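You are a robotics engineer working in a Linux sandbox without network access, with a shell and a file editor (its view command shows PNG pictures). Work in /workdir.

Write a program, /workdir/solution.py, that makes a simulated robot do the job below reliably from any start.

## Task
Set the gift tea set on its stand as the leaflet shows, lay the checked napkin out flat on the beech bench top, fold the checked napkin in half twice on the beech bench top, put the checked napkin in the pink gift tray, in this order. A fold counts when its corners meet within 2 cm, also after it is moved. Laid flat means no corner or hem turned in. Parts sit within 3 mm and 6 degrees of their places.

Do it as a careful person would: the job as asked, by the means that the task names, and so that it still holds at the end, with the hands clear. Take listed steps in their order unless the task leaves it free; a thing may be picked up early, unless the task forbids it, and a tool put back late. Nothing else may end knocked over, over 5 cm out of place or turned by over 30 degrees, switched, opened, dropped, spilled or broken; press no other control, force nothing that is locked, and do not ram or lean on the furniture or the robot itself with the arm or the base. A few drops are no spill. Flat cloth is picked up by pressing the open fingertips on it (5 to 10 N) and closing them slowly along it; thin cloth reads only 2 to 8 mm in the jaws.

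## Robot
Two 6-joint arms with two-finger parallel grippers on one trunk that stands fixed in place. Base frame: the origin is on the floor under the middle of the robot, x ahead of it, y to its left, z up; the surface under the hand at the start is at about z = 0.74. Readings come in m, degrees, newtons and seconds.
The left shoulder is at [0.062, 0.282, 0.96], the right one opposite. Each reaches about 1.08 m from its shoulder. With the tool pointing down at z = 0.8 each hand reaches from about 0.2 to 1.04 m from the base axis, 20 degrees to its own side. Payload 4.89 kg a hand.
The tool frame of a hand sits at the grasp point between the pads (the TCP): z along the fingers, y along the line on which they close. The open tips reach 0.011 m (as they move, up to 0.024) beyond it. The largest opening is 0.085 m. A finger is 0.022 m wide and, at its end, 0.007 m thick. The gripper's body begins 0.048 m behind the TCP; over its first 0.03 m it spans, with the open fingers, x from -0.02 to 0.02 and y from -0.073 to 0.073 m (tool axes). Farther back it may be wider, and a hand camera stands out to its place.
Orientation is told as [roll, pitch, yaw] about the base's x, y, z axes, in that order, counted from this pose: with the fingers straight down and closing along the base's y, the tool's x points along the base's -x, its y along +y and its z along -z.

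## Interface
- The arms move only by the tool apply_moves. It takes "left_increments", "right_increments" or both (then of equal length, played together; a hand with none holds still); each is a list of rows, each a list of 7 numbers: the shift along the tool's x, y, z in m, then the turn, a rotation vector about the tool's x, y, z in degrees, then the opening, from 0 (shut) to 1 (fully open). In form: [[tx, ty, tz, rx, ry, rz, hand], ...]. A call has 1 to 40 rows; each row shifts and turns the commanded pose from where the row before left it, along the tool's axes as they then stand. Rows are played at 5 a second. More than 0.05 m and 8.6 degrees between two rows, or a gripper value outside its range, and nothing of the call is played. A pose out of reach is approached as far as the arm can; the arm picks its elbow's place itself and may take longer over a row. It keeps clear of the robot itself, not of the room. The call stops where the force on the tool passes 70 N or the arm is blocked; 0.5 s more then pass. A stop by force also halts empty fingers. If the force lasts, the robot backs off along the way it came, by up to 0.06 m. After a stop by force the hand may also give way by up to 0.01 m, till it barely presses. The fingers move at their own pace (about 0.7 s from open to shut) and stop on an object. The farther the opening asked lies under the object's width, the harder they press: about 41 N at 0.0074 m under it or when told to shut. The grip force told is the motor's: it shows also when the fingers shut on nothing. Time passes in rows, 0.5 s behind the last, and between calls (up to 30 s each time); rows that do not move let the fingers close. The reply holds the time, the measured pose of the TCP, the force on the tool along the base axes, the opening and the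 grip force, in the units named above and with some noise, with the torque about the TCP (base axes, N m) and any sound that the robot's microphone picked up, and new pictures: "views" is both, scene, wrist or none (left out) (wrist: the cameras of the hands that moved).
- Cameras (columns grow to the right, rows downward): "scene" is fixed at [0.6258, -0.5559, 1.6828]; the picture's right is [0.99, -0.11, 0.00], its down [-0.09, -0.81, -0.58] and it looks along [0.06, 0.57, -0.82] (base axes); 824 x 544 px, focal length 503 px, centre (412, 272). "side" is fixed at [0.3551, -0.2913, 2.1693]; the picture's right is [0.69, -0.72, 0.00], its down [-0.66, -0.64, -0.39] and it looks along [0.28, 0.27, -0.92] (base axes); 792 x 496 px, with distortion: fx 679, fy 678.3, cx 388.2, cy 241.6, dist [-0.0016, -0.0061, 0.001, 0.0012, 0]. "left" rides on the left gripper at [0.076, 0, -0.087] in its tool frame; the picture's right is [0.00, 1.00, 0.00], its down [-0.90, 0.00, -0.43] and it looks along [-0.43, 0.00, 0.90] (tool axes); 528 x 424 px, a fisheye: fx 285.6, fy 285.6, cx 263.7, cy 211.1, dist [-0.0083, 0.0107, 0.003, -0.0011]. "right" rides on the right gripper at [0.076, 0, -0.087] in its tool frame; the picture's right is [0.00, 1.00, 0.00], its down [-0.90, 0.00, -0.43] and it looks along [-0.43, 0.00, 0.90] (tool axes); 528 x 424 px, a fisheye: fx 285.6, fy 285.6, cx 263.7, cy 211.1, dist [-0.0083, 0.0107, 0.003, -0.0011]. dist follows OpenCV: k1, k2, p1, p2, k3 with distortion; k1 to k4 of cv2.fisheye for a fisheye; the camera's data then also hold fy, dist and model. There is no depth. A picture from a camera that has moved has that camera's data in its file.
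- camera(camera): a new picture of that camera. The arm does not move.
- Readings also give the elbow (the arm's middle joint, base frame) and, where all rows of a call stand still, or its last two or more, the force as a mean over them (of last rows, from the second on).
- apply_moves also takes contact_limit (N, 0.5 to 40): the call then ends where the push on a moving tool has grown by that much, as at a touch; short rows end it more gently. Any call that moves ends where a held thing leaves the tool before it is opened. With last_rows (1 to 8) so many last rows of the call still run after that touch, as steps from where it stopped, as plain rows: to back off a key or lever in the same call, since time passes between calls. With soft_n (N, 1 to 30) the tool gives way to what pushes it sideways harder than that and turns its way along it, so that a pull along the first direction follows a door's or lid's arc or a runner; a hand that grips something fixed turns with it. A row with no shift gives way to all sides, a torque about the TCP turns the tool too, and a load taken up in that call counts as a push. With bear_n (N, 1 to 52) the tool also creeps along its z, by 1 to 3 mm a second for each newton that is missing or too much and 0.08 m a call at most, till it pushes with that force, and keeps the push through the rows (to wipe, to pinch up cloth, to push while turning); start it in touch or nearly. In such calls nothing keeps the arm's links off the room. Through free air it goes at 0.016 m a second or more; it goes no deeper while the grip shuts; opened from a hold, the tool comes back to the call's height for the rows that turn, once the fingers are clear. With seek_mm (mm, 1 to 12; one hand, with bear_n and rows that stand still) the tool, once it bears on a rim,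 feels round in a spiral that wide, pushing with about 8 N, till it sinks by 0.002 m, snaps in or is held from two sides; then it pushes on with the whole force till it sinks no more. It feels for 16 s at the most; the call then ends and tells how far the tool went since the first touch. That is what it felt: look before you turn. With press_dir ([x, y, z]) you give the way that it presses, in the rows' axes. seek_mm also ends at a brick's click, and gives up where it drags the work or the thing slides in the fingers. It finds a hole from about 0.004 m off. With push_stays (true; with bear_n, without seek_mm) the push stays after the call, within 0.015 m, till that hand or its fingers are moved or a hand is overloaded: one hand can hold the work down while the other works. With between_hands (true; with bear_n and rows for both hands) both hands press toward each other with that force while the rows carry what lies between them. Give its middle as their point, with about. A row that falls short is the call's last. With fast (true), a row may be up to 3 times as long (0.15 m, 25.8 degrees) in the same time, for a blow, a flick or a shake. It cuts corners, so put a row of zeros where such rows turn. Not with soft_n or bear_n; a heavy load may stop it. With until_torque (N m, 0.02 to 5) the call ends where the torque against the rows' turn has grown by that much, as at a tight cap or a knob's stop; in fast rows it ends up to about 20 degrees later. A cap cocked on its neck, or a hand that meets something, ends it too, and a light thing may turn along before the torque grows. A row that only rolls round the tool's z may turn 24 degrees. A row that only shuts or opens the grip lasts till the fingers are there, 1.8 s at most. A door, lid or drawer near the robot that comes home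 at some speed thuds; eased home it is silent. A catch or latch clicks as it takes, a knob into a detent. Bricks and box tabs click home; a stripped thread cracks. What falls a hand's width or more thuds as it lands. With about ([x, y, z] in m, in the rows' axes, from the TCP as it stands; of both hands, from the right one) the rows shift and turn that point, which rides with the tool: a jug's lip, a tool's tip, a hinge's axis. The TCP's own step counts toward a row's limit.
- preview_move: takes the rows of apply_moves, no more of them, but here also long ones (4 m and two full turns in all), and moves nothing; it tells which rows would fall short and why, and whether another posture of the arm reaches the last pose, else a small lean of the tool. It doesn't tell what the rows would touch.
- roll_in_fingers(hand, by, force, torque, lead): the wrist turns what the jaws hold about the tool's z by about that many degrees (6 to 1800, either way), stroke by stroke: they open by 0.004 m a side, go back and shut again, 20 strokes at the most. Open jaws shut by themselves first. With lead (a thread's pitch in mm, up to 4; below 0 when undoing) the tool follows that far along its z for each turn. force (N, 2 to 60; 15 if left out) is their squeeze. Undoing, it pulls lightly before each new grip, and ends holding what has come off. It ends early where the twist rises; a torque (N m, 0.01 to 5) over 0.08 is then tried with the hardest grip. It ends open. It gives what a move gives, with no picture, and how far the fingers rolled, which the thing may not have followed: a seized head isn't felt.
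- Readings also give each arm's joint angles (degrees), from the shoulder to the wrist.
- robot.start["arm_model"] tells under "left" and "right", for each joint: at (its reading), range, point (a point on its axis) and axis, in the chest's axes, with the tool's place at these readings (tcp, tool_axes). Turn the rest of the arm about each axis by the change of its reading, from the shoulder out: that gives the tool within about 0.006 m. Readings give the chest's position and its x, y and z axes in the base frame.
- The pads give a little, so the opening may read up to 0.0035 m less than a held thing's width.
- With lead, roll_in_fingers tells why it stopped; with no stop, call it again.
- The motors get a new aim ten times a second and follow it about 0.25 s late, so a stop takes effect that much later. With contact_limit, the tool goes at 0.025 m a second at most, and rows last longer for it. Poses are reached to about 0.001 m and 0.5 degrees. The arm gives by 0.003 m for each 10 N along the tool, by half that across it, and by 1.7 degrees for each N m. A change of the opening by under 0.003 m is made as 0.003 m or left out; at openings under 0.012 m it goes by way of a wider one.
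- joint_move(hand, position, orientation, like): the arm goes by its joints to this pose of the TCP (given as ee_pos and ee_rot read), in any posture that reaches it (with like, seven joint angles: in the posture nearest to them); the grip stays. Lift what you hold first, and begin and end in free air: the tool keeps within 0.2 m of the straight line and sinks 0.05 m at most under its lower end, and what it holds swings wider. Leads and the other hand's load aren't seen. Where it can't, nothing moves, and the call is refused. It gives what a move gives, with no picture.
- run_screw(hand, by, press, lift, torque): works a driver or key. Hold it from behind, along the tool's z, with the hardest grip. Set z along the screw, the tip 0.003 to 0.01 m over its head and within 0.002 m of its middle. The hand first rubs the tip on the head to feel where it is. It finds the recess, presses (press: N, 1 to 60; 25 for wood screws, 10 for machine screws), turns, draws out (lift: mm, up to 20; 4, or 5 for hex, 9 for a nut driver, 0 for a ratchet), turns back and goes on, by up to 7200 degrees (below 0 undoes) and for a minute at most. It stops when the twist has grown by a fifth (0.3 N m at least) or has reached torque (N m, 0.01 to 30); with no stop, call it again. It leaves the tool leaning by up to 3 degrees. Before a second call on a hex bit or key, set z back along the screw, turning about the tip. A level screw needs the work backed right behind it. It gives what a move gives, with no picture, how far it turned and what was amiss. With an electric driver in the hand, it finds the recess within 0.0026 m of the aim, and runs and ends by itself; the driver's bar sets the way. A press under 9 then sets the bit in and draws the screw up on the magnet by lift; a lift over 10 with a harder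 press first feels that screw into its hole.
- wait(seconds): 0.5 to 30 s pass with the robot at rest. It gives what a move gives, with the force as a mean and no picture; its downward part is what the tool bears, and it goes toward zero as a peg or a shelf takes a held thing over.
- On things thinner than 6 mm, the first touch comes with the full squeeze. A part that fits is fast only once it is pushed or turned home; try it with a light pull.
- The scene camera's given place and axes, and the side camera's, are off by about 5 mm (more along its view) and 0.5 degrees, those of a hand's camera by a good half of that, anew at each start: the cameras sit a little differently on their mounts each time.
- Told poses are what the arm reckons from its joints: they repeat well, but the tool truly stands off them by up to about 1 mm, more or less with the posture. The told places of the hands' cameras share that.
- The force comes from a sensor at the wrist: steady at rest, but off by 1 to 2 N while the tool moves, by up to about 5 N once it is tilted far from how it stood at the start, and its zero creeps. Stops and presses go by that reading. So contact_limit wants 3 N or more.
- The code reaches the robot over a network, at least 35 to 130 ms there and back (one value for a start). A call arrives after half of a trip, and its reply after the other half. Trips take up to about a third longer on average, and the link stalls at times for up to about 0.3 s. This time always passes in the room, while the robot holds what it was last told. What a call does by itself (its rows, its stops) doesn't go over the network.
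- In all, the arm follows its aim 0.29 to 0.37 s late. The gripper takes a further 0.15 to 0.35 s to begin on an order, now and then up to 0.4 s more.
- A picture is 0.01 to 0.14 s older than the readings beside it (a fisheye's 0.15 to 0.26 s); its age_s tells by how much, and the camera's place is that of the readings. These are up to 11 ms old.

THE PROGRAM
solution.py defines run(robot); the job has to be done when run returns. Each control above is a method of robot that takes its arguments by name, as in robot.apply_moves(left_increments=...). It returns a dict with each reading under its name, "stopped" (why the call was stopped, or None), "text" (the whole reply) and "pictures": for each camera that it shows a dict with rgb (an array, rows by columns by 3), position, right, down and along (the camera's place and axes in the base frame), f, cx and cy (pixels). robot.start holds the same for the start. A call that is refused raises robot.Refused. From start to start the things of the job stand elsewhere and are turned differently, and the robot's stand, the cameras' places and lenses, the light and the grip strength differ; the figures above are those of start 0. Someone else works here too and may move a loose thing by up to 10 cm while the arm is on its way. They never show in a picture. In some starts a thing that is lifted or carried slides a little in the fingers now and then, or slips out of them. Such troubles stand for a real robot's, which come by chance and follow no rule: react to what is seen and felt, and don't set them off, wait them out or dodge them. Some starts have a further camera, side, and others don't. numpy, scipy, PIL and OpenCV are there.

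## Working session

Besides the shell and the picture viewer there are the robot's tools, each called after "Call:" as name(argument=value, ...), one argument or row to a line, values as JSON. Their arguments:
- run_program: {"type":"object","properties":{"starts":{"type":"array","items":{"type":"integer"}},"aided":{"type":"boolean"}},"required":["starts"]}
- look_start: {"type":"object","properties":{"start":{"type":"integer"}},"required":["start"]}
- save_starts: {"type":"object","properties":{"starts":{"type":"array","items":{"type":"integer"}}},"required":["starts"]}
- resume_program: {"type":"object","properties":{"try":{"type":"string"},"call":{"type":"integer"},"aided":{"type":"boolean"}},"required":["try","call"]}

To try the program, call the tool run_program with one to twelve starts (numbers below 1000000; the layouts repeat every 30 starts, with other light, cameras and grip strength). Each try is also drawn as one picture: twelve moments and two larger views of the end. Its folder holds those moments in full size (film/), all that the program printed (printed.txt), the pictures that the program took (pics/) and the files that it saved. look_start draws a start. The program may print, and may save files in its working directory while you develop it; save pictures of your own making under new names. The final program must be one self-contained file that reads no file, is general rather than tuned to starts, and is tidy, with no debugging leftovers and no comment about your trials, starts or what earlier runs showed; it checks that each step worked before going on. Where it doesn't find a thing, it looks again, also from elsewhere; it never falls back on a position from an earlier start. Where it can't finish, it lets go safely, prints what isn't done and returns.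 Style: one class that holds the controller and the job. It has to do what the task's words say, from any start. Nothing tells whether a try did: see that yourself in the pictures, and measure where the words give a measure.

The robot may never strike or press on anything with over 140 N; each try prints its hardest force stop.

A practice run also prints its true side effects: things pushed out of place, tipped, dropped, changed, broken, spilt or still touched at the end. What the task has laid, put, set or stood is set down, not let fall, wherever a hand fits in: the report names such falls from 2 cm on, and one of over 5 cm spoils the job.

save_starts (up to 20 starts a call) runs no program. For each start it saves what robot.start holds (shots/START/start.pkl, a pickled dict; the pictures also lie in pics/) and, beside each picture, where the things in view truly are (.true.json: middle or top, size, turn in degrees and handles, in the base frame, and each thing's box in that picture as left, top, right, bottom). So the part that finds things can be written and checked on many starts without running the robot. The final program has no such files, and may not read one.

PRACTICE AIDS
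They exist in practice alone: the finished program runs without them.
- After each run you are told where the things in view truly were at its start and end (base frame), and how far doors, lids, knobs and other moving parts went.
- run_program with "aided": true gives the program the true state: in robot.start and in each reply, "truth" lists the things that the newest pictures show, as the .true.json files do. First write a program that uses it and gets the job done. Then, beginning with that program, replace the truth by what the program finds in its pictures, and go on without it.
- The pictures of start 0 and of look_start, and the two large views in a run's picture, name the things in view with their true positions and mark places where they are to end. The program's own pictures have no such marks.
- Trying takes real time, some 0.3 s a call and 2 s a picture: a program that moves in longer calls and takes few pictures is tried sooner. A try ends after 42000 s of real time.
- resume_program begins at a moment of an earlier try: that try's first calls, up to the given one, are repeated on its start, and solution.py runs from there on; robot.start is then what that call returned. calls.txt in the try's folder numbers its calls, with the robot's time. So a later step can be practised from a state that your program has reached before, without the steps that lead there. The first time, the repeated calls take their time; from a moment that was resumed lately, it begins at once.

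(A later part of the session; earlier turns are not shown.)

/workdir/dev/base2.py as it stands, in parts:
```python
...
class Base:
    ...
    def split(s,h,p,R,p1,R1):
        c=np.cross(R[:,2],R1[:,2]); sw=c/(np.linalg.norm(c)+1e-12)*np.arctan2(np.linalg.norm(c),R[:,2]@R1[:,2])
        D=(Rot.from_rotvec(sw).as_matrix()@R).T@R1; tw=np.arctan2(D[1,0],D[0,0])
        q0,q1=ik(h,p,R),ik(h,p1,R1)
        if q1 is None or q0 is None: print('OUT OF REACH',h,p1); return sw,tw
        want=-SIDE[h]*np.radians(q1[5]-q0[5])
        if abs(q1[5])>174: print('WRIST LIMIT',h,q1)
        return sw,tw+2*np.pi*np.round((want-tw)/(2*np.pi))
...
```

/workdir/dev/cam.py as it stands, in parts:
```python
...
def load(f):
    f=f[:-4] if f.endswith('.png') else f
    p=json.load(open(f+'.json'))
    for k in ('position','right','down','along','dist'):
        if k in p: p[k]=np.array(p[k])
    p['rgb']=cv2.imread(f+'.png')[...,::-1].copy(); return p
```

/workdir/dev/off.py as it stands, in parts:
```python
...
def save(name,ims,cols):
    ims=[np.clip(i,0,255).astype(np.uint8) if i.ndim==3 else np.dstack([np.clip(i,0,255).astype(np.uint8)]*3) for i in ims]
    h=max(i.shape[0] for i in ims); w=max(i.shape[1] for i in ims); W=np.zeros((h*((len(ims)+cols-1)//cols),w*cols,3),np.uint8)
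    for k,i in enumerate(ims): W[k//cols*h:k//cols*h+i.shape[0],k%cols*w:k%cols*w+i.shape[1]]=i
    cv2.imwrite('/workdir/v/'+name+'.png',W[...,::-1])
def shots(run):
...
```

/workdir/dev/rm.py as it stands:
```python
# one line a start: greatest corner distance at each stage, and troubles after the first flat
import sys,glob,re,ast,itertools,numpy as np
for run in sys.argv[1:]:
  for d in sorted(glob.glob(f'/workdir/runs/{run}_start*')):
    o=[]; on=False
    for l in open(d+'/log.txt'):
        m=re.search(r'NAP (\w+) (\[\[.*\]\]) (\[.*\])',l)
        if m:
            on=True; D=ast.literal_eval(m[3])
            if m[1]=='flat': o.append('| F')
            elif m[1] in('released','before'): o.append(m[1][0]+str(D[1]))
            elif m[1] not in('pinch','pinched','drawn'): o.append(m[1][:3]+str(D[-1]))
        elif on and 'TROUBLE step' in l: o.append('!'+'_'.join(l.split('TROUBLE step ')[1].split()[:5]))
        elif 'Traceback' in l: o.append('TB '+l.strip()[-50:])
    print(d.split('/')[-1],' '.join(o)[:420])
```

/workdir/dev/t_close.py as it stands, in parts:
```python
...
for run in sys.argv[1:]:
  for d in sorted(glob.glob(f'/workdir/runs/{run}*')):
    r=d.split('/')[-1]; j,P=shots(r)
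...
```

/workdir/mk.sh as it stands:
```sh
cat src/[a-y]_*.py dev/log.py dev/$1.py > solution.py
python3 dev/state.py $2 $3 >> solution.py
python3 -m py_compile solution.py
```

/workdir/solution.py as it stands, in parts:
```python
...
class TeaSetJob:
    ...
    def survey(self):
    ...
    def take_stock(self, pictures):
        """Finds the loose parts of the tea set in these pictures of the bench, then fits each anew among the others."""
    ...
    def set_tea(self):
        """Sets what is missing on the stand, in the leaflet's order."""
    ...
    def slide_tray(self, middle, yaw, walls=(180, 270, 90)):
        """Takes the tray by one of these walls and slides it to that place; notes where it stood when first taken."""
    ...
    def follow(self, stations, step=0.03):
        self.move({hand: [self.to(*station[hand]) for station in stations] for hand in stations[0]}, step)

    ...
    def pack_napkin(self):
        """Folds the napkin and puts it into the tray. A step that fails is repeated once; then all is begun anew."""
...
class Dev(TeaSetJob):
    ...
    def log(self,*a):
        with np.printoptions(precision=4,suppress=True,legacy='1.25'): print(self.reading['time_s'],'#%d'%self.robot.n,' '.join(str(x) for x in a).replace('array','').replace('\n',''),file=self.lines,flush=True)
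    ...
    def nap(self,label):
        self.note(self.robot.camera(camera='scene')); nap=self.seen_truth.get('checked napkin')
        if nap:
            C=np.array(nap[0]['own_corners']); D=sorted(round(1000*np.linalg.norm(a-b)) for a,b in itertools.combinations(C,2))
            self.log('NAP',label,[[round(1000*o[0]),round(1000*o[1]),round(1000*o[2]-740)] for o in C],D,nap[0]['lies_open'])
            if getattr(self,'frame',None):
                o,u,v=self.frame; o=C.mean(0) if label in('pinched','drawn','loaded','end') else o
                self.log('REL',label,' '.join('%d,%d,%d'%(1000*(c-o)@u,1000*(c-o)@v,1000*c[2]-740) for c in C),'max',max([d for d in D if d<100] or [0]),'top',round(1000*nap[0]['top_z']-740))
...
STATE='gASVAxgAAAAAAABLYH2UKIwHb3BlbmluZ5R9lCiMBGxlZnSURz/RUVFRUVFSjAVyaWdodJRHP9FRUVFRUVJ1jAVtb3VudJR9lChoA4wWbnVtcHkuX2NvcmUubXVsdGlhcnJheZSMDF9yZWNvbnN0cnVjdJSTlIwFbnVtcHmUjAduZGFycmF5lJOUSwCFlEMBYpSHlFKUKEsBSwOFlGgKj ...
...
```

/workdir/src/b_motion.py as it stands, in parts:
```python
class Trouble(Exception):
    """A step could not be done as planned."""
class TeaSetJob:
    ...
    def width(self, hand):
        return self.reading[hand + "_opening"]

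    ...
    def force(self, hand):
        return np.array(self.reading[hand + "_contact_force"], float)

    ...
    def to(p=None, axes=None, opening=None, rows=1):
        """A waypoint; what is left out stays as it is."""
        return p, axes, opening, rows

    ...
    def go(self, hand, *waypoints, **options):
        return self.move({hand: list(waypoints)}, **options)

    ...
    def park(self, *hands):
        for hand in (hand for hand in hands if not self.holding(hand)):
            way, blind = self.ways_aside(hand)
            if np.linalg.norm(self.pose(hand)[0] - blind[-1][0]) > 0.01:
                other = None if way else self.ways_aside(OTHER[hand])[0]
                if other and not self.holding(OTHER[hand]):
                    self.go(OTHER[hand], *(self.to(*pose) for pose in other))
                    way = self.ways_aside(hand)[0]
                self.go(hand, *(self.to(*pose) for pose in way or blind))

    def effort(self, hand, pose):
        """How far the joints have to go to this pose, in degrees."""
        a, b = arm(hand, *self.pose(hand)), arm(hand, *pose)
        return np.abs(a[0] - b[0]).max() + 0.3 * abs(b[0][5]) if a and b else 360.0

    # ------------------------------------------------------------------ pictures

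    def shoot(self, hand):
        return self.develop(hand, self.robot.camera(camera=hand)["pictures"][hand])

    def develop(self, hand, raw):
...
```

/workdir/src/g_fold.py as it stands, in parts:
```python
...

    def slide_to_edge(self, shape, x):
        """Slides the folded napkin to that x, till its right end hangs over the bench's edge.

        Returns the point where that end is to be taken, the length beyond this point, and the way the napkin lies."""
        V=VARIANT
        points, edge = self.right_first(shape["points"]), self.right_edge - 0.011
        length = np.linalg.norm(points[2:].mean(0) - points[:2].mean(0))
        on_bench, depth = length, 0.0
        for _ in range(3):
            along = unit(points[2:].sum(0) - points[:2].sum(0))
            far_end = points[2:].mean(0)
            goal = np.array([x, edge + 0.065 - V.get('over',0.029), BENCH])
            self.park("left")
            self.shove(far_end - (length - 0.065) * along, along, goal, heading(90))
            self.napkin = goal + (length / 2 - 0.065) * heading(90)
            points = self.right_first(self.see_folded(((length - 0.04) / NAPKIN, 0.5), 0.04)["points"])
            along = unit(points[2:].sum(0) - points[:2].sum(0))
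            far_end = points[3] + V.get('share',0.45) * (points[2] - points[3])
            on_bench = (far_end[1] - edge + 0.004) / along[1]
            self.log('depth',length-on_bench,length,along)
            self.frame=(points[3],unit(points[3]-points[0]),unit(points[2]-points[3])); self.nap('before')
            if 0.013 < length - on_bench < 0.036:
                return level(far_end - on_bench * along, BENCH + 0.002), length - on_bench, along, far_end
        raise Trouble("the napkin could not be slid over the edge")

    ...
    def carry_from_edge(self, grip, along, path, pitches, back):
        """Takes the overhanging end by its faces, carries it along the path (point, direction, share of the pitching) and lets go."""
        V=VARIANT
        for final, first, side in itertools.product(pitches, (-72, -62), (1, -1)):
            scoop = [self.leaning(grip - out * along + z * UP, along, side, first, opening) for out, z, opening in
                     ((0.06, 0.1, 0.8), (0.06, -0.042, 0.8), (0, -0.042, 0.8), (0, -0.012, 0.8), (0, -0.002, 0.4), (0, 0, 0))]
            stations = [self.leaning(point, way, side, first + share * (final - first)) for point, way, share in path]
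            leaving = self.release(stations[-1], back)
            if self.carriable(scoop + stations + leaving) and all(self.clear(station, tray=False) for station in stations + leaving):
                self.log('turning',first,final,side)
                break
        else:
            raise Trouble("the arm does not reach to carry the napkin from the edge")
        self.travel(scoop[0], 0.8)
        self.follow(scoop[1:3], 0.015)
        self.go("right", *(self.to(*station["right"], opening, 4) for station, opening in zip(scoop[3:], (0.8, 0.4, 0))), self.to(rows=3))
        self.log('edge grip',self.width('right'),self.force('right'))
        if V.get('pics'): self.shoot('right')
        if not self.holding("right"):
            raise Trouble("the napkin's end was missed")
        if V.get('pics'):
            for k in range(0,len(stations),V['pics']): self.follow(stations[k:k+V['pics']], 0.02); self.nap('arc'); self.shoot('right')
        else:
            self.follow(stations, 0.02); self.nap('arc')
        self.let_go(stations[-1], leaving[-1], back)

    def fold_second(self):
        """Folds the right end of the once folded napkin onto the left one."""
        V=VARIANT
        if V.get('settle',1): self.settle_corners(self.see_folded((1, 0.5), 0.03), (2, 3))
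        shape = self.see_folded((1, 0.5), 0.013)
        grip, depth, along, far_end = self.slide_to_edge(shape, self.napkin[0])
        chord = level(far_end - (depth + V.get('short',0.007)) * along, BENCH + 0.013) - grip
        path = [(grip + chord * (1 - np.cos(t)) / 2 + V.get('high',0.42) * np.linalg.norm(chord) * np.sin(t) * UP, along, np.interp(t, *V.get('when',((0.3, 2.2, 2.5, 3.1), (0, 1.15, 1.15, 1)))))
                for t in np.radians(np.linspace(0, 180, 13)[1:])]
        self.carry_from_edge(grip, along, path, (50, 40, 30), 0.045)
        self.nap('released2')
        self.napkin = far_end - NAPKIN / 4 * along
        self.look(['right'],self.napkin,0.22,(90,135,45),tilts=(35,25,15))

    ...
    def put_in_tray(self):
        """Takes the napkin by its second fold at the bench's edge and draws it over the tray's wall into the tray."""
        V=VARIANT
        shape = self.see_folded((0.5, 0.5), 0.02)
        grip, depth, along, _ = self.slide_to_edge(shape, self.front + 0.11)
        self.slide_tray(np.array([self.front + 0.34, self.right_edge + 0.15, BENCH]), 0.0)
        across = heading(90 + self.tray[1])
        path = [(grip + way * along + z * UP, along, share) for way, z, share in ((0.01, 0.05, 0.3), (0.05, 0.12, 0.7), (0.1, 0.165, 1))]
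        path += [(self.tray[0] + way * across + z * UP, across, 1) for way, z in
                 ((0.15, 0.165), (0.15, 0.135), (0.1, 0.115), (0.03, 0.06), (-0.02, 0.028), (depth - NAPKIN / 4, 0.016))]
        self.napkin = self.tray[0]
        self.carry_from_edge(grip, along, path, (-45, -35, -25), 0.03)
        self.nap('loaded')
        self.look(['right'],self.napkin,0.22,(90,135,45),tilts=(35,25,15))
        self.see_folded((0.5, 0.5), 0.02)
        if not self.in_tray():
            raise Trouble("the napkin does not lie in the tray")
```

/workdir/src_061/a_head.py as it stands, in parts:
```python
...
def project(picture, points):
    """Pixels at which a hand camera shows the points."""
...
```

```bash
cd /workdir && cat > dev/t_short.py <<'E'
exec(open('/workdir/dev/off.py').read())
run,n=sys.argv[1],int(sys.argv[2])
S=pickle.load(open(f'/workdir/runs/{run}/shots.pkl','rb'))
s=[s for s in S if s['call']<=n][-1]; r=s['reading']
print(s['call'],{k:r[k] for k in r if 'ee_' in k or 'joint' in k})
s=[s for s in S if s['call']>n][0]; r=s['reading']
print(s['call'],{k:r[k] for k in r if 'ee_' in k or 'joint' in k})
E
python3 dev/t_short.py 061_start15 64; sed -n 62,70p runs/061_start15/calls.txt; grep -n "TROUBLE" runs/061_start15/log.txt | head -5 | cut -c1-150; ls runs/061_start15 | head -20
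```

```text
63 {'left_ee_pos': [0.4246, 0.0424, 0.783], 'left_ee_rot': [0.3, -53.2, -0.4], 'left_joint angles': [46.7, 46.5, 0.0, 132.0, 221.1, 125.6, 32.2], 'right_ee_pos': [0.45, -0.4696, 0.9995], 'right_ee_rot': [0.1, 0.0, 0.0], 'right_joint angles': [-27.2, -13.5, 0.0, 123.1, 109.5, 89.9, -27.2], "left joints allow a turn about the tool's z of": [200.0, -140.0]}
69 {'left_ee_pos': [0.4516, 0.2469, 0.8578], 'left_ee_rot': [0.4, -10.1, -55.0], 'left_joint angles': [0.8, 2.1, 0.0, 137.7, 146.1, 82.0, -53.8], 'right_ee_pos': [0.4501, -0.4696, 0.9995], 'right_ee_rot': [0.1, 0.0, 0.0], 'right_joint angles': [-27.2, -13.5, 0.0, 123.1, 109.5, 89.9, -27.2], "left joints allow a turn about the tool's z of": [120.0, -220.0]}
62 148.9 s apply_moves
63 149.1 s camera
64 150.1 s apply_moves
65 155.2 s apply_moves
66 157.8 s apply_moves
67 159.3 s apply_moves
68 162.8 s apply_moves
69 163.0 s camera
70 165.3 s apply_moves
48:150.1 #64 TROUBLE the left hand fell short of its place
253:873.1 #380 TROUBLE step 2 a pinch came up empty
calls.txt
film
film.png
log.txt
pics
printed.txt
shots.pkl
solution.py
states.pkl
```

```bash
cd /workdir && python3 - <<'E'
p='src/g_fold.py'; s=open(p).read()
s=s.replace("def slide_to_edge(self, shape, x):","def slide_to_edge(self, shape, x, overhang):")
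s=s.replace("edge + 0.065 - V.get('over',0.029)","edge + 0.065 - overhang")
s=s.replace("if 0.013 < length - on_bench < 0.036:","if abs(length - on_bench + 0.005 - overhang) < 0.005:")
s=s.replace("self.slide_to_edge(shape, self.napkin[0])","self.slide_to_edge(shape, self.napkin[0], V.get('over',0.022))")
s=s.replace("self.slide_to_edge(shape, self.front + 0.11)","self.slide_to_edge(shape, self.front + 0.11, V.get('over2',0.027))")
s=s.replace("V.get('short',0.007)","V.get('short',0.003)").replace("V.get('when',((0.3, 2.2, 2.5, 3.1), (0, 1.15, 1.15, 1)))","V.get('when',((0.3, 2.7), (0, 1)))")
s=s.replace("        self.log('edge grip',self.width('right'),self.force('right'))\n        if V.get('pics'): self.shoot('right')","        self.log('edge grip',self.width('right'),self.force('right'))\n        self.shoot('right')")
s=s.replace("self.follow(stations, 0.02); self.nap('arc')","self.follow(stations, 0.02); self.nap('arc'); self.shoot('right')")
open(p,'w').write(s)
p='src/b_motion.py'; s=open(p).read()
s=s.replace('''                self.go(hand, *(self.to(*pose) for pose in way or blind))
''','''                try:
                    self.go(hand, *(self.to(*pose) for pose in way or blind))
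                except Trouble:
                    self.swing_to(hand, blind[-1][0])

    def swing_to(self, hand, place):
        """Leaves it to the robot to find a way for the empty hand to this place."""
        try:
            self.reading = self.robot.joint_move(hand=hand, position=place.tolist(), orientation=[0, 0, 0], like=self.robot.start[hand + "_joint angles"])
        except self.robot.Refused as refusal:
            raise Trouble(f"the {hand} arm cannot get out of the way") from refusal
''')
open(p,'w').write(s)
E
cat > dev/m7.py <<'E'
def main(j):
    V=globals().get('VARIANT',{})
    if not STATE:
        P=j.survey()
        if V.get('tea',1): j.take_stock(P); j.set_tea()
    j.tag='cloth'
    j.pack_napkin(); j.park('left')
    j.slide_tray(*j.tray_home,walls=(270,90,180)); j.nap('end')
    if V.get('tea',1): j.tag=''; j.heap=j.heap[:0]; j.set_tea()
    j.park('left','right')
E
sh mk.sh m7 && echo "VARIANT=dict(tea=0)" >> solution.py && python3 -m py_compile solution.py && tail -3 solution.py
```

```text
    j.park('left','right')
STATE=None
VARIANT=dict(tea=0)
```

Call:
run_program(
  starts=[0,2,5,7,8,12,13,15,21,22,24,28],
  aided=true,
)

```text
start 0: the program ran to its end; ended at 1833 s after 792 calls; force stops 0; side effects: none; picture: runs/067_start0/film.png
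truly, at the start (base frame, m): tea set stand middle [0.565, 0.295, 0.747], turned -86.0 degrees; gift teapot middle [0.808, 0.175, 0.757], turned 9.0 degrees; coiled teapot lid middle [0.752, 0.293, 0.759], turned -90.0 degrees; gift teacup middle [0.757, 0.474, 0.756], turned 49.0 degrees; gift teacup middle [0.673, 0.411, 0.764], turned -32.0 degrees; gift teacup middle [0.68, 0.241, 0.764], turned -102.0 degrees; gift teacup middle [0.789, 0.416, 0.764], turned 83.0 degrees; checked napkin middle [0.654, 0.094, 0.761], its own corners [[0.59, 0.073, 0.74], [0.684, 0.013, 0.745], [0.765, 0.105, 0.741], [0.559, 0.181, 0.741]], 34% lying open; beech bench top top [0.83, 0.245, 0.74], turned -90.0 degrees; tray top [0.625, -0.258, 0.744], turned -87.0 degrees; pink gift tray middle [0.625, -0.258, 0.751], turned -87.0 degrees; board of tea things middle [0.72, 0.345, 0.746], turned -90.0 degrees
truly, at the end (base frame, m): tea set stand middle [0.565, 0.295, 0.747], turned -86.0 degrees; gift teapot middle [0.827, 0.199, 0.756], turned 22.0 degrees; coiled teapot lid middle [0.752, 0.293, 0.759], turned -90.0 degrees; gift teacup middle [0.757, 0.474, 0.756], turned 49.0 degrees; gift teacup middle [0.673, 0.411, 0.764], turned -32.0 degrees; gift teacup middle [0.68, 0.241, 0.764], turned -102.0 degrees; gift teacup middle [0.789, 0.416, 0.764], turned 83.0 degrees; checked napkin middle [0.631, -0.253, 0.748], its own corners [[0.56, -0.198, 0.758], [0.565, -0.192, 0.753], [0.556, -0.194, 0.747], [0.567, -0.188, 0.749]], 26% lying open; beech bench top top [0.83, 0.245, 0.74], turned -90.0 degrees; tray top [0.625, -0.256, 0.744], turned -87.0 degrees; pink gift tray middle [0.625, -0.256, 0.751], turned -87.0 degrees; board of tea things middle [0.72, 0.345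, 0.746], turned -90.0 degrees

start 2: the program ran to its end; ended at 2345 s after 994 calls; force stops 0; side effects: none; picture: runs/067_start2/film.png
truly, at the start (base frame, m): tea set stand middle [0.374, 0.34, 0.747], turned 99.0 degrees; gift teapot middle [0.643, 0.269, 0.777], turned -91.0 degrees; coiled teapot lid middle [0.614, 0.198, 0.759], turned -86.0 degrees; gift teacup middle [0.528, 0.294, 0.764], turned 89.0 degrees; gift teacup middle [0.592, 0.355, 0.764], turned -99.0 degrees; gift teacup middle [0.544, 0.217, 0.764], turned -86.0 degrees; gift teacup middle [0.569, 0.121, 0.758], turned 29.0 degrees; checked napkin middle [0.611, -0.058, 0.757], its own corners [[0.561, -0.061, 0.741], [0.651, -0.089, 0.741], [0.717, -0.043, 0.741], [0.518, 0.034, 0.741]], 31% lying open; beech bench top top [0.68, 0.145, 0.74], turned -90.0 degrees; tray top [0.445, -0.334, 0.744], turned -85.0 degrees; board of tea things middle [0.578, 0.248, 0.746], turned -86.0 degrees; pink gift tray middle [0.445, -0.334, 0.751], turned -85.0 degrees; tea set leaflet middle [0.867, 0.093, 0.873], turned -80.0 degrees
truly, at the end (base frame, m): tea set stand middle [0.374, 0.34, 0.747], turned 99.0 degrees; gift teapot middle [0.643, 0.269, 0.777], turned -91.0 degrees; coiled teapot lid middle [0.614, 0.198, 0.759], turned -86.0 degrees; gift teacup middle [0.528, 0.294, 0.764], turned 89.0 degrees; gift teacup middle [0.592, 0.355, 0.764], turned -99.0 degrees; gift teacup middle [0.544, 0.217, 0.764], turned -86.0 degrees; gift teacup middle [0.569, 0.121, 0.758], turned 29.0 degrees; checked napkin middle [0.446, -0.334, 0.749], its own corners [[0.508, -0.263, 0.746], [0.502, -0.266, 0.759], [0.504, -0.258, 0.764], [0.498, -0.26, 0.745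]], 26% lying open; beech bench top top [0.68, 0.145, 0.74], turned -90.0 degrees; tray top [0.449, -0.331, 0.744], turned -86.0 degrees; pink gift tray middle [0.449, -0.331, 0.751], turned -86.0 degrees; board of tea things middle [0.578, 0.248, 0.746], turned -86.0 degrees

start 5: the program ran to its end; ended at 885 s after 379 calls; force stops 0; side effects: none; picture: runs/067_start5/film.png
truly, at the start (base frame, m): tea set stand middle [0.555, 0.318, 0.747], turned 87.0 degrees; gift teapot middle [0.745, 0.33, 0.777], turned -89.0 degrees; coiled teapot lid middle [0.747, 0.245, 0.759], turned -89.0 degrees; gift teacup middle [0.758, 0.402, 0.764], turned 76.0 degrees; gift teacup middle [0.674, 0.195, 0.764], turned 164.0 degrees; gift teacup middle [0.82, 0.197, 0.753], turned -83.0 degrees; gift teacup middle [0.657, 0.271, 0.764], turned 132.0 degrees; checked napkin middle [0.707, 0.057, 0.757], its own corners [[0.641, 0.071, 0.741], [0.734, 0.02, 0.746], [0.813, 0.009, 0.741], [0.649, 0.175, 0.741]], 32% lying open; beech bench top top [0.83, 0.195, 0.74], turned -90.0 degrees; tray top [0.643, -0.186, 0.744], turned -101.0 degrees; board of tea things middle [0.714, 0.296, 0.746], turned -89.0 degrees; pink gift tray middle [0.643, -0.186, 0.751], turned -101.0 degrees
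truly, at the end (base frame, m): tea set stand middle [0.555, 0.318, 0.747], turned 87.0 degrees; gift teapot middle [0.745, 0.33, 0.777], turned -89.0 degrees; coiled teapot lid middle [0.747, 0.245, 0.759], turned -89.0 degrees; gift teacup middle [0.758, 0.402, 0.764], turned 76.0 degrees; gift teacup middle [0.674, 0.195, 0.764], turned 164.0 degrees; gift teacup middle [0.82, 0.197, 0.753], turned -83.0 degrees; gift teacup middle [0.657, 0.271, 0.764], turned 132.0 degrees; checked napkin middle [0.648, -0.189, 0.747], its own corners [[0.594, -0.113, 0.751], [0.599, -0.109, 0.75], [0.596, -0.11, 0.749], [0.601, -0.112, 0.745]], 26% lying open; beech bench top top [0.83, 0.195, 0.74], turned -90.0 degrees; tray top [0.644, -0.186, 0.744], turned -102.0 degrees; board of tea things middle [0.714, 0.296, 0.746], turned -89.0 degrees; pink gift tray middle [0.644, -0.186, 0.751], turned -102.0 degrees

start 7: the program ran to its end; ended at 411 s after 181 calls; force stops 0; side effects: none; picture: runs/067_start7/film.png
truly, at the start (base frame, m): tea set stand middle [0.527, 0.438, 0.747], turned -99.0 degrees; gift teapot middle [0.864, 0.465, 0.761], turned -101.0 degrees; coiled teapot lid middle [0.826, 0.341, 0.748], turned -32.0 degrees; gift teacup middle [0.637, 0.512, 0.757], turned 57.0 degrees; gift teacup middle [0.789, 0.286, 0.764], turned 132.0 degrees; gift teacup middle [0.669, 0.371, 0.764], turned -177.0 degrees; gift teacup middle [0.745, 0.34, 0.764], turned -179.0 degrees; checked napkin middle [0.661, 0.104, 0.758], its own corners [[0.612, 0.091, 0.743], [0.716, 0.054, 0.741], [0.759, 0.141, 0.741], [0.572, 0.182, 0.741]], 27% lying open; beech bench top top [0.83, 0.295, 0.74], turned -90.0 degrees; tray top [0.655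, -0.167, 0.744], turned -84.0 degrees; pink gift tray middle [0.655, -0.167, 0.751], turned -84.0 degrees; board of tea things middle [0.72, 0.395, 0.746], turned -90.0 degrees
truly, at the end (base frame, m): tea set stand middle [0.527, 0.438, 0.747], turned -99.0 degrees; gift teapot middle [0.864, 0.465, 0.761], turned -101.0 degrees; coiled teapot lid middle [0.826, 0.341, 0.748], turned -32.0 degrees; gift teacup middle [0.637, 0.512, 0.757], turned 57.0 degrees; gift teacup middle [0.789, 0.286, 0.764], turned 132.0 degrees; gift teacup middle [0.669, 0.371, 0.764], turned -177.0 degrees; gift teacup middle [0.745, 0.34, 0.764], turned -179.0 degrees; checked napkin middle [0.647, -0.169, 0.748], its own corners [[0.702, -0.094, 0.747], [0.703, -0.096, 0.746], [0.707, -0.096, 0.748], [0.697, -0.088, 0.746]], 26% lying open; beech bench top top [0.83, 0.295, 0.74], turned -90.0 degrees; tray top [0.654, -0.166, 0.744], turned -84.0 degrees; board of tea things middle [0.72, 0.395, 0.746], turned -90.0 degrees; pink gift tray middle [0.654, -0.166, 0.751], turned -84.0 degrees

start 8: the program ran to its end; ended at 491 s after 206 calls; force stops 0; side effects: none; picture: runs/067_start8/film.png
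truly, at the start (base frame, m): tea set stand middle [0.513, 0.282, 0.747], turned -96.0 degrees; gift teapot middle [0.724, 0.485, 0.757], turned -6.0 degrees; coiled teapot lid middle [0.702, 0.293, 0.759], turned -90.0 degrees; gift teacup middle [0.716, 0.381, 0.764], turned 172.0 degrees; gift teacup middle [0.733, 0.2, 0.752], turned 6.0 degrees; gift teacup middle [0.634, 0.317, 0.764], turned -90.0 degrees; gift teacup middle [0.606, 0.456, 0.764], turned -9.0 degrees; checked napkin middle [0.615, 0.037, 0.76], its own corners [[0.546, 0.025, 0.741], [0.652, -0.023, 0.763], [0.72, 0.058, 0.741], [0.566, 0.134, 0.741]], 24% lying open; beech bench top top [0.78, 0.245, 0.74], turned -90.0 degrees; tray top [0.541, -0.208, 0.744], turned -109.0 degrees; pink gift tray middle [0.541, -0.208, 0.751], turned -109.0 degrees; board of tea things middle [0.67, 0.345, 0.746], turned -90.0 degrees
truly, at the end (base frame, m): tea set stand middle [0.513, 0.282, 0.747], turned -96.0 degrees; gift teapot middle [0.724, 0.485, 0.757], turned -6.0 degrees; coiled teapot lid middle [0.702, 0.293, 0.759], turned -90.0 degrees; gift teacup middle [0.716, 0.381, 0.764], turned 172.0 degrees; gift teacup middle [0.733, 0.2, 0.752], turned 6.0 degrees; gift teacup middle [0.634, 0.317, 0.764], turned -90.0 degrees; gift teacup middle [0.606, 0.456, 0.764], turned -9.0 degrees; checked napkin middle [0.535, -0.208, 0.749], its own corners [[0.622, -0.175, 0.748], [0.603, -0.164, 0.745], [0.621, -0.175, 0.745], [0.622, -0.161, 0.754]], 26% lying open; beech bench top top [0.78, 0.245, 0.74], turned -90.0 degrees; tray top [0.541, -0.207, 0.744], turned -109.0 degrees; board of tea things middle [0.67, 0.345, 0.746], turned -90.0 degrees; pink gift tray middle [0.541, -0.207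, 0.751], turned -109.0 degrees

start 12: the program ran to its end; ended at 578 s after 268 calls; force stops 0; side effects: none; picture: runs/067_start12/film.png
truly, at the start (base frame, m): tea set stand middle [0.547, 0.147, 0.747], turned -104.0 degrees; gift teapot middle [0.753, 0.351, 0.777], turned 124.0 degrees; coiled teapot lid middle [0.752, 0.193, 0.759], turned -90.0 degrees; gift teacup middle [0.803, 0.241, 0.757], turned -79.0 degrees; gift teacup middle [0.758, 0.135, 0.764], turned 138.0 degrees; gift teacup middle [0.728, 0.274, 0.764], turned -120.0 degrees; gift teacup middle [0.692, 0.166, 0.764], turned 8.0 degrees; checked napkin middle [0.677, -0.032, 0.755], its own corners [[0.608, -0.026, 0.741], [0.711, -0.066, 0.745], [0.758, -0.066, 0.741], [0.616, 0.077, 0.741]], 30% lying open; beech bench top top [0.83, 0.145, 0.74], turned -90.0 degrees; tray top [0.601, -0.352, 0.744], turned -88.0 degrees; pink gift tray middle [0.601, -0.352, 0.751], turned -88.0 degrees
truly, at the end (base frame, m): tea set stand middle [0.547, 0.147, 0.747], turned -104.0 degrees; gift teapot middle [0.753, 0.351, 0.777], turned 124.0 degrees; coiled teapot lid middle [0.752, 0.193, 0.759], turned -90.0 degrees; gift teacup middle [0.803, 0.241, 0.757], turned -79.0 degrees; gift teacup middle [0.758, 0.135, 0.764], turned 138.0 degrees; gift teacup middle [0.728, 0.274, 0.764], turned -120.0 degrees; gift teacup middle [0.692, 0.166, 0.764], turned 8.0 degrees; checked napkin middle [0.605, -0.354, 0.748], its own corners [[0.536, -0.296, 0.759], [0.542, -0.286, 0.754], [0.535, -0.294, 0.745], [0.536, -0.293, 0.745]], 26% lying open; beech bench top top [0.83, 0.145, 0.74], turned -90.0 degrees; tray top [0.602, -0.351, 0.744], turned -88.0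 degrees; pink gift tray middle [0.602, -0.351, 0.751], turned -88.0 degrees; board of tea things middle [0.72, 0.245, 0.746], turned -90.0 degrees

start 13: the program ran to its end; ended at 1117 s after 484 calls; force stops 0; side effects: none; picture: runs/067_start13/film.png
truly, at the start (base frame, m): tea set stand middle [0.565, 0.292, 0.747], turned -94.0 degrees; gift teapot middle [0.672, 0.179, 0.777], turned 79.0 degrees; coiled teapot lid middle [0.754, 0.228, 0.759], turned -94.0 degrees; gift teacup middle [0.738, 0.177, 0.764], turned 163.0 degrees; gift teacup middle [0.725, 0.318, 0.764], turned 24.0 degrees; gift teacup middle [0.648, 0.375, 0.758], turned -58.0 degrees; gift teacup middle [0.721, 0.396, 0.764], turned 40.0 degrees; checked napkin middle [0.717, -0.012, 0.759], its own corners [[0.619, -0.032, 0.741], [0.752, -0.046, 0.742], [0.805, -0.031, 0.741], [0.642, 0.077, 0.741]], 30% lying open; beech bench top top [0.83, 0.195, 0.74], turned -90.0 degrees; tray top [0.587, -0.202, 0.744], turned -95.0 degrees; pink gift tray middle [0.587, -0.202, 0.751], turned -95.0 degrees; board of tea things middle [0.725, 0.282, 0.746], turned -94.0 degrees
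truly, at the end (base frame, m): tea set stand middle [0.565, 0.292, 0.747], turned -94.0 degrees; gift teapot middle [0.672, 0.179, 0.777], turned 79.0 degrees; coiled teapot lid middle [0.754, 0.228, 0.759], turned -94.0 degrees; gift teacup middle [0.738, 0.177, 0.764], turned 163.0 degrees; gift teacup middle [0.725, 0.318, 0.764], turned 24.0 degrees; gift teacup middle [0.648, 0.375, 0.758], turned -58.0 degrees; gift teacup middle [0.721, 0.396, 0.764], turned 40.0 degrees; checked napkin middle [0.596, -0.201, 0.75], its own corners [[0.531, -0.136, 0.748], [0.534, -0.129, 0.748], [0.535, -0.126, 0.745], [0.555, -0.126, 0.745]], 26% lying open; beech bench top top [0.83, 0.195, 0.74], turned -90.0 degrees; tray top [0.588, -0.2, 0.744], turned -95.0 degrees; pink gift tray middle [0.588, -0.2, 0.751], turned -95.0 degrees; board of tea things middle [0.725, 0.282, 0.746], turned -94.0 degrees

start 15: the program ran to its end; ended at 479 s after 200 calls; force stops 0; side effects: none; picture: runs/067_start15/film.png
truly, at the start (base frame, m): tea set stand middle [0.453, 0.248, 0.747], turned -90.0 degrees; gift teapot middle [0.652, 0.278, 0.777], turned -90.0 degrees; coiled teapot lid middle [0.708, 0.208, 0.752], turned 120.0 degrees; gift teacup middle [0.701, 0.357, 0.758], turned 135.0 degrees; gift teacup middle [0.555, 0.332, 0.764], turned -33.0 degrees; gift teacup middle [0.631, 0.145, 0.764], turned 82.0 degrees; gift teacup middle [0.59, 0.231, 0.764], turned -27.0 degrees; checked napkin middle [0.625, -0.093, 0.755], its own corners [[0.579, -0.101, 0.742], [0.667, -0.13, 0.741], [0.736, -0.09, 0.741], [0.54, 0.019, 0.741]], 35% lying open; beech bench top top [0.73, 0.145, 0.74], turned -90.0 degrees; tray top [0.552, -0.304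, 0.744], turned -98.0 degrees; pink gift tray middle [0.552, -0.304, 0.751], turned -98.0 degrees; board of tea things middle [0.62, 0.245, 0.746], turned -90.0 degrees; tea set leaflet middle [0.905, 0.17, 0.873], turned -69.0 degrees
truly, at the end (base frame, m): tea set stand middle [0.453, 0.248, 0.747], turned -90.0 degrees; gift teapot middle [0.652, 0.278, 0.777], turned -90.0 degrees; coiled teapot lid middle [0.708, 0.208, 0.752], turned 120.0 degrees; gift teacup middle [0.701, 0.357, 0.758], turned 135.0 degrees; gift teacup middle [0.555, 0.332, 0.764], turned -33.0 degrees; gift teacup middle [0.631, 0.145, 0.764], turned 82.0 degrees; gift teacup middle [0.59, 0.231, 0.764], turned -27.0 degrees; checked napkin middle [0.547, -0.306, 0.747], its own corners [[0.623, -0.255, 0.746], [0.615, -0.247, 0.752], [0.62, -0.244, 0.752], [0.624, -0.251, 0.75]], 26% lying open; beech bench top top [0.73, 0.145, 0.74], turned -90.0 degrees; tray top [0.552, -0.303, 0.744], turned -98.0 degrees; pink gift tray middle [0.552, -0.303, 0.751], turned -98.0 degrees; board of tea things middle [0.62, 0.245, 0.746], turned -90.0 degrees

start 21: the program ran to its end; ended at 529 s after 222 calls; force stops 0; side effects: none; picture: runs/067_start21/film.png
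truly, at the start (base frame, m): tea set stand middle [0.573, 0.371, 0.747], turned -89.0 degrees; gift teapot middle [0.785, 0.311, 0.777], turned 174.0 degrees; coiled teapot lid middle [0.752, 0.243, 0.759], turned -90.0 degrees; gift teacup middle [0.783, 0.404, 0.764], turned -130.0 degrees; gift teacup middle [0.688, 0.182, 0.764], turned -102.0 degrees; gift teacup middle [0.668, 0.274, 0.764], turned -180.0 degrees; gift teacup middle [0.758, 0.167, 0.756], turned -106.0 degrees; checked napkin middle [0.628, -0.045, 0.756], its own corners [[0.578, -0.055, 0.741], [0.675, -0.065, 0.741], [0.724, -0.022, 0.741], [0.519, 0.03, 0.741]], 30% lying open; beech bench top top [0.83, 0.195, 0.74], turned -90.0 degrees; tray top [0.613, -0.266, 0.744], turned -109.0 degrees; board of tea things middle [0.72, 0.295, 0.746], turned -90.0 degrees; pink gift tray middle [0.613, -0.266, 0.751], turned -109.0 degrees; tea set leaflet middle [1.002, 0.153, 0.873], turned -108.0 degrees
truly, at the end (base frame, m): tea set stand middle [0.573, 0.371, 0.747], turned -89.0 degrees; gift teapot middle [0.785, 0.311, 0.777], turned 174.0 degrees; coiled teapot lid middle [0.752, 0.243, 0.759], turned -90.0 degrees; gift teacup middle [0.783, 0.404, 0.764], turned -130.0 degrees; gift teacup middle [0.688, 0.182, 0.764], turned -102.0 degrees; gift teacup middle [0.668, 0.274, 0.764], turned -180.0 degrees; gift teacup middle [0.758, 0.167, 0.756], turned -106.0 degrees; checked napkin middle [0.619, -0.267, 0.748], its own corners [[0.578, -0.184, 0.749], [0.58, -0.182, 0.749], [0.575, -0.187, 0.756], [0.585, -0.2, 0.751]], 26% lying open; beech bench top top [0.83, 0.195, 0.74], turned -90.0 degrees; tray top [0.614, -0.265, 0.744], turned -109.0 degrees; pink gift tray middle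 [0.614, -0.265, 0.751], turned -109.0 degrees; board of tea things middle [0.72, 0.295, 0.746], turned -90.0 degrees

start 22: the program ran to its end; ended at 494 s after 212 calls; force stops 0; side effects: none; picture: runs/067_start22/film.png
truly, at the start (base frame, m): tea set stand middle [0.372, 0.241, 0.747], turned -76.0 degrees; gift teapot middle [0.591, 0.231, 0.777], turned -86.0 degrees; coiled teapot lid middle [0.597, 0.146, 0.759], turned -86.0 degrees; gift teacup middle [0.496, 0.302, 0.764], turned -134.0 degrees; gift teacup middle [0.597, 0.085, 0.764], turned 23.0 degrees; gift teacup middle [0.6, 0.3, 0.764], turned -75.0 degrees; gift teacup middle [0.467, 0.138, 0.752], turned -78.0 degrees; checked napkin middle [0.54, -0.134, 0.76], its own corners [[0.451, -0.153, 0.746], [0.564, -0.163, 0.748], [0.617, -0.162, 0.741], [0.476, -0.044, 0.741]], 26% lying open; beech bench top top [0.68, 0.095, 0.74], turned -90.0 degrees; tray top [0.445, -0.364, 0.744], turned -109.0 degrees; board of tea things middle [0.561, 0.196, 0.746], turned -86.0 degrees; pink gift tray middle [0.445, -0.364, 0.751], turned -109.0 degrees; tea set leaflet middle [0.874, 0.099, 0.873], turned -89.0 degrees
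truly, at the end (base frame, m): tea set stand middle [0.372, 0.241, 0.747], turned -76.0 degrees; gift teapot middle [0.591, 0.231, 0.777], turned -86.0 degrees; coiled teapot lid middle [0.597, 0.146, 0.759], turned -86.0 degrees; gift teacup middle [0.496, 0.302, 0.764], turned -134.0 degrees; gift teacup middle [0.597, 0.085, 0.764], turned 23.0 degrees; gift teacup middle [0.6, 0.3, 0.764], turned -75.0 degrees; gift teacup middle [0.467, 0.138, 0.752], turned -78.0 degrees; checked napkin middle [0.44, -0.367, 0.748], its own corners [[0.527, -0.329, 0.745], [0.517, -0.325, 0.759], [0.522, -0.321, 0.753], [0.512, -0.323, 0.746]], 26% lying open; beech bench top top [0.68, 0.095, 0.74], turned -90.0 degrees; tray top [0.446, -0.364, 0.744], turned -109.0 degrees; pink gift tray middle [0.446, -0.364, 0.751], turned -109.0 degrees; board of tea things middle [0.561, 0.196, 0.746], turned -86.0 degrees

start 24: the program ran to its end; ended at 470 s after 202 calls; force stops 0; side effects: none; picture: runs/067_start24/film.png
truly, at the start (base frame, m): tea set stand middle [0.536, 0.322, 0.747], turned 58.0 degrees; gift teapot middle [0.759, 0.503, 0.758], turned 4.0 degrees; coiled teapot lid middle [0.752, 0.293, 0.759], turned -90.0 degrees; gift teacup middle [0.639, 0.463, 0.758], turned 51.0 degrees; gift teacup middle [0.743, 0.349, 0.764], turned 95.0 degrees; gift teacup middle [0.684, 0.41, 0.764], turned 173.0 degrees; gift teacup middle [0.739, 0.237, 0.764], turned -19.0 degrees; checked napkin middle [0.656, 0.107, 0.758], its own corners [[0.598, 0.101, 0.741], [0.677, 0.03, 0.743], [0.755, 0.092, 0.741], [0.591, 0.214, 0.741]], 29% lying open; beech bench top top [0.83, 0.245, 0.74], turned -90.0 degrees; tray top [0.621, -0.122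, 0.744], turned -100.0 degrees; pink gift tray middle [0.621, -0.122, 0.751], turned -100.0 degrees; board of tea things middle [0.72, 0.345, 0.746], turned -90.0 degrees
truly, at the end (base frame, m): tea set stand middle [0.536, 0.322, 0.747], turned 58.0 degrees; gift teapot middle [0.759, 0.503, 0.758], turned 4.0 degrees; coiled teapot lid middle [0.752, 0.293, 0.759], turned -90.0 degrees; gift teacup middle [0.639, 0.463, 0.758], turned 51.0 degrees; gift teacup middle [0.743, 0.349, 0.764], turned 95.0 degrees; gift teacup middle [0.684, 0.41, 0.764], turned 173.0 degrees; gift teacup middle [0.739, 0.237, 0.764], turned -19.0 degrees; checked napkin middle [0.627, -0.128, 0.748], its own corners [[0.565, -0.063, 0.746], [0.588, -0.041, 0.745], [0.571, -0.048, 0.746], [0.576, -0.075, 0.744]], 27% lying open; beech bench top top [0.83, 0.245, 0.74], turned -90.0 degrees; tray top [0.622, -0.121, 0.744], turned -99.0 degrees; board of tea things middle [0.72, 0.345, 0.746], turned -90.0 degrees

start 28: the program ran to its end; ended at 381 s after 170 calls; force stops 0; side effects: none; picture: runs/067_start28/film.png
truly, at the start (base frame, m): tea set stand middle [0.428, 0.209, 0.747], turned 63.0 degrees; gift teapot middle [0.673, 0.247, 0.777], turned 81.0 degrees; coiled teapot lid middle [0.652, 0.143, 0.759], turned -90.0 degrees; gift teacup middle [0.607, 0.299, 0.764], turned -57.0 degrees; gift teacup middle [0.565, 0.219, 0.764], turned 109.0 degrees; gift teacup middle [0.559, 0.102, 0.764], turned -131.0 degrees; gift teacup middle [0.68, 0.067, 0.757], turned -21.0 degrees; checked napkin middle [0.522, -0.105, 0.757], its own corners [[0.467, -0.111, 0.742], [0.541, -0.181, 0.742], [0.617, -0.102, 0.741], [0.444, -0.004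, 0.741]], 28% lying open; beech bench top top [0.73, 0.095, 0.74], turned -90.0 degrees; tray top [0.522, -0.372, 0.744], turned -102.0 degrees; board of tea things middle [0.62, 0.195, 0.746], turned -90.0 degrees; pink gift tray middle [0.522, -0.372, 0.751], turned -102.0 degrees; tea set leaflet middle [0.928, -0.029, 0.873], turned -83.0 degrees
truly, at the end (base frame, m): tea set stand middle [0.428, 0.209, 0.747], turned 63.0 degrees; gift teapot middle [0.673, 0.247, 0.777], turned 81.0 degrees; coiled teapot lid middle [0.652, 0.143, 0.759], turned -90.0 degrees; gift teacup middle [0.607, 0.299, 0.764], turned -57.0 degrees; gift teacup middle [0.565, 0.219, 0.764], turned 109.0 degrees; gift teacup middle [0.559, 0.102, 0.764], turned -131.0 degrees; gift teacup middle [0.68, 0.067, 0.757], turned -21.0 degrees; checked napkin middle [0.517, -0.374, 0.747], its own corners [[0.595, -0.326, 0.745], [0.599, -0.327, 0.745], [0.597, -0.328, 0.754], [0.596, -0.328, 0.745]], 26% lying open; beech bench top top [0.73, 0.095, 0.74], turned -90.0 degrees; tray top [0.523, -0.37, 0.744], turned -103.0 degrees; pink gift tray middle [0.523, -0.37, 0.751], turned -103.0 degrees; board of tea things middle [0.62, 0.195, 0.746], turned -90.0 degrees
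```

```bash
cd /workdir && python3 dev/rm.py 067
```

```text
067_start0 | F r16 b15 arc26 rel20 !3_the_napkin's_edges_do !3_the_napkin's_edges_do | F r20 b5 arc25 rel16 !3_the_napkin's_edges_do | F r18 b12 arc18 rel16 b11 arc16 loa16 end15
067_start12 | F r20 b18 arc21 rel20 b16 arc14 loa14 end14
067_start13 | F r16 b3 arc31 rel30 !3_the_napkin's_edges_do !3_the_napkin's_edges_do | F r20 b17 arc19 rel20 b5 arc27 loa26 end26
067_start15 | F r29 b4 arc16 rel13 b6 arc15 loa14 end13
067_start2 | F r29 !2_the_napkin's_edges_do !2_the_napkin's_edges_do !1_the_napkin_could_not | F r2 b8 arc20 rel19 b12 arc22 loa20 end20
067_start21 | F r21 b11 arc13 rel12 b7 arc18 loa18 end19
067_start22 | F r19 b8 arc15 rel14 b9 arc18 loa18 end18
067_start24 | F r15 b7 arc22 rel19 b11 arc38 loa37 end36
067_start28 | F r15 b8 arc13 rel10 b4 arc10 loa10 end9
067_start5 | F r26 b9 arc14 rel12 !3_the_napkin's_edges_do !3_the_napkin's_edges_do | F r13 b8 arc7 rel10 b4 arc9 loa9 end9
067_start7 | F r37 b21 arc33 rel23 b10 arc13 loa13 end13
067_start8 | F r17 b16 arc18 rel20 b10 arc23 loa23 end22
```

```bash
cd /workdir && for s in 0 12 13 15 2 21 22 24 28 5 7 8; do echo "== $s"; grep -E "REL (before|released2|loaded)|edge grip" runs/067_start$s/log.txt | tail -6 | cut -d' ' -f3- | sed 's/REL //; s/edge grip/g/; s/\[.*\]//' | tr '\n' '|'; echo; done
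```

```text
== 0
before -280,-5,0 -284,3,0 -8,0,2 0,8,5 max 12 top 21|g 0.0021 |released2 -9,5,13 -1,12,10 -9,0,2 0,7,4 max 16 top 22|before -14,4,14 -6,11,11 -13,0,2 -3,7,5 max 16 top 22|g 0.0027 |loaded -5,-2,18 1,3,13 0,-5,7 4,5,9 max 16 top 21|
== 12
before -281,-3,-10 -291,0,4 -8,5,1 -4,9,1 max 18 top 30|g 0.0019 |released2 -1,4,16 7,14,4 -9,4,1 -6,6,1 max 20 top 37|before -17,4,17 -6,11,5 -24,3,1 -21,5,0 max 20 top 37|g 0.0029 |loaded -3,-1,19 6,4,14 -1,-2,5 0,-1,5 max 14 top 36|
== 13
before -288,17,0 -291,20,-1 -10,6,1 -5,21,6 max 17 top 28|g 0.002 |released2 -17,3,6 -12,2,6 -10,5,1 -6,19,4 max 20 top 35|before -15,8,5 -10,6,5 -8,8,1 -5,24,4 max 20 top 37|g 0.0027 |loaded -7,-6,8 0,-5,8 3,-4,5 3,15,5 max 26 top 44|
== 15
before -6,2,1 -288,-1,5 -290,-4,7 -6,0,3 max 4 top 8|g 0.002 |released2 -6,2,1 -3,3,8 2,4,6 -7,-3,5 max 13 top 18|before -11,6,1 -8,7,8 -2,8,6 -12,1,5 max 12 top 14|g 0.0029 |loaded -5,-3,6 1,5,12 5,1,12 -1,-3,10 max 14 top 21|
== 2
before -8,3,5 -286,12,-9 -285,6,-14 -10,4,6 max 8 top 15|g 0.0021 |released2 -7,1,1 -7,10,10 1,5,17 -6,2,1 max 19 top 17|before -10,2,1 -11,11,10 -1,5,17 -9,3,1 max 19 top 17|g 0.0035 |loaded -2,-4,6 -3,1,19 3,-1,24 2,3,5 max 20 top 24|
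== 21
before -6,8,15 -290,5,-2 -282,2,-8 -12,14,8 max 11 top 15|g 0.0021 |released2 -5,5,10 0,7,8 -6,5,17 -9,11,7 max 12 top 18|before -4,7,10 0,9,9 -5,6,17 -8,12,7 max 12 top 17|g 0.0027 |loaded 3,-2,9 5,0,9 0,-4,17 -8,8,11 max 18 top 20|
== 22
before -9,3,1 -287,7,-2 -290,4,5 -10,11,2 max 8 top 10|g 0.002 |released2 -10,2,1 -10,5,14 -1,7,9 -10,9,1 max 14 top 21|before -6,7,1 -8,10,13 0,12,10 -7,14,1 max 13 top 16|g 0.0033 |loaded -1,-8,5 -1,2,19 4,-1,13 -1,7,6 max 18 top 21|
== 24
before -10,7,11 -291,3,3 -289,-1,-1 -8,4,6 max 7 top 13|g 0.002 |released2 -10,5,4 7,11,1 3,3,7 -10,3,1 max 19 top 16|before -20,4,4 -2,9,1 -7,1,7 -21,1,1 max 20 top 13|g 0.0119 |loaded -8,-8,6 18,10,5 8,-5,6 -17,3,4 max 37 top 21|
== 28
before -5,7,2 -288,5,6 -288,7,-2 -6,7,1 max 8 top 10|g 0.0021 |released2 -5,6,3 -2,4,1 -3,5,11 -6,6,1 max 10 top 16|before -9,7,2 -6,5,1 -7,6,10 -10,7,1 max 10 top 15|g 0.0032 |loaded 1,2,5 0,-1,5 0,-1,14 0,0,5 max 10 top 20|
== 5
before -288,3,-2 -284,9,0 -6,5,9 -5,4,1 max 8 top 11|g 0.0019 |released2 -5,2,5 -2,11,6 -4,3,5 -5,4,1 max 10 top 16|before -8,6,5 -4,15,6 -6,7,5 -6,8,1 max 10 top 17|g 0.003 |loaded -2,-3,11 2,1,10 0,-1,8 0,3,5 max 9 top 21|
== 7
before -289,4,3 -9,10,5 -9,5,8 -291,18,17 max 21 top 17|g 0.002 |released2 0,12,1 -10,7,3 -9,3,5 7,19,1 max 23 top 18|before -7,15,1 -17,12,3 -16,8,5 0,22,1 max 22 top 18|g 0.0036 |loaded 0,0,7 -3,0,6 -3,-4,8 6,4,6 max 13 top 21|
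== 8
before -285,0,-6 -4,15,1 -10,0,1 -290,-1,-8 max 16 top 15|g 0.0021 |released2 -5,0,7 -6,14,0 -11,0,1 3,0,8 max 20 top 23|before -11,1,6 -12,16,0 -16,1,1 -1,1,8 max 20 top 15|g 0.0032 |loaded -4,-6,8 0,15,5 -5,-5,5 8,-2,14 max 23 top 25|
```

```bash
cd /workdir && cat > dev/t_z.py <<'E'
# close looks: usage t_z.py SIZE CALLER RUN...   (last picture of look called by CALLER; CALLER+ for all of them)
exec(open('/workdir/dev/off.py').read())
ims=[]; N=int(sys.argv[1]); who=sys.argv[2].split(',')
for run in sys.argv[3:]:
  for d in sorted(glob.glob(f'/workdir/runs/{run}*')):
    r=d.split('/')[-1]; j,P=shots(r)
    for w in who:
      Q=[p for p in P if p['by'][:2]==['look',w.rstrip('+')]]
      for p in Q if w[-1]=='+' else Q[-1:]:
        n=p['truth'].get('checked napkin'); c=np.array(n[0]['centre']); size=0.12
        u,v=project(p,c); R=int(size/np.linalg.norm(c-p['position'])*285)
        im=cv2.getRectSubPix(p['rgb'].astype(np.float32),(2*R,2*R),(float(u),float(v))); im=cv2.resize(im*210/np.percentile(im,95),(N,N),interpolation=cv2.INTER_CUBIC)
        cv2.putText(im,r.replace('start',''),(3,15),0,0.5,(255,255,255)); ims.append(im)
save('sc',ims,max(1,1520//N))
E
python3 dev/t_z.py 250 fold_second+,put_in_tray 067
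```

```text
(no output)
```

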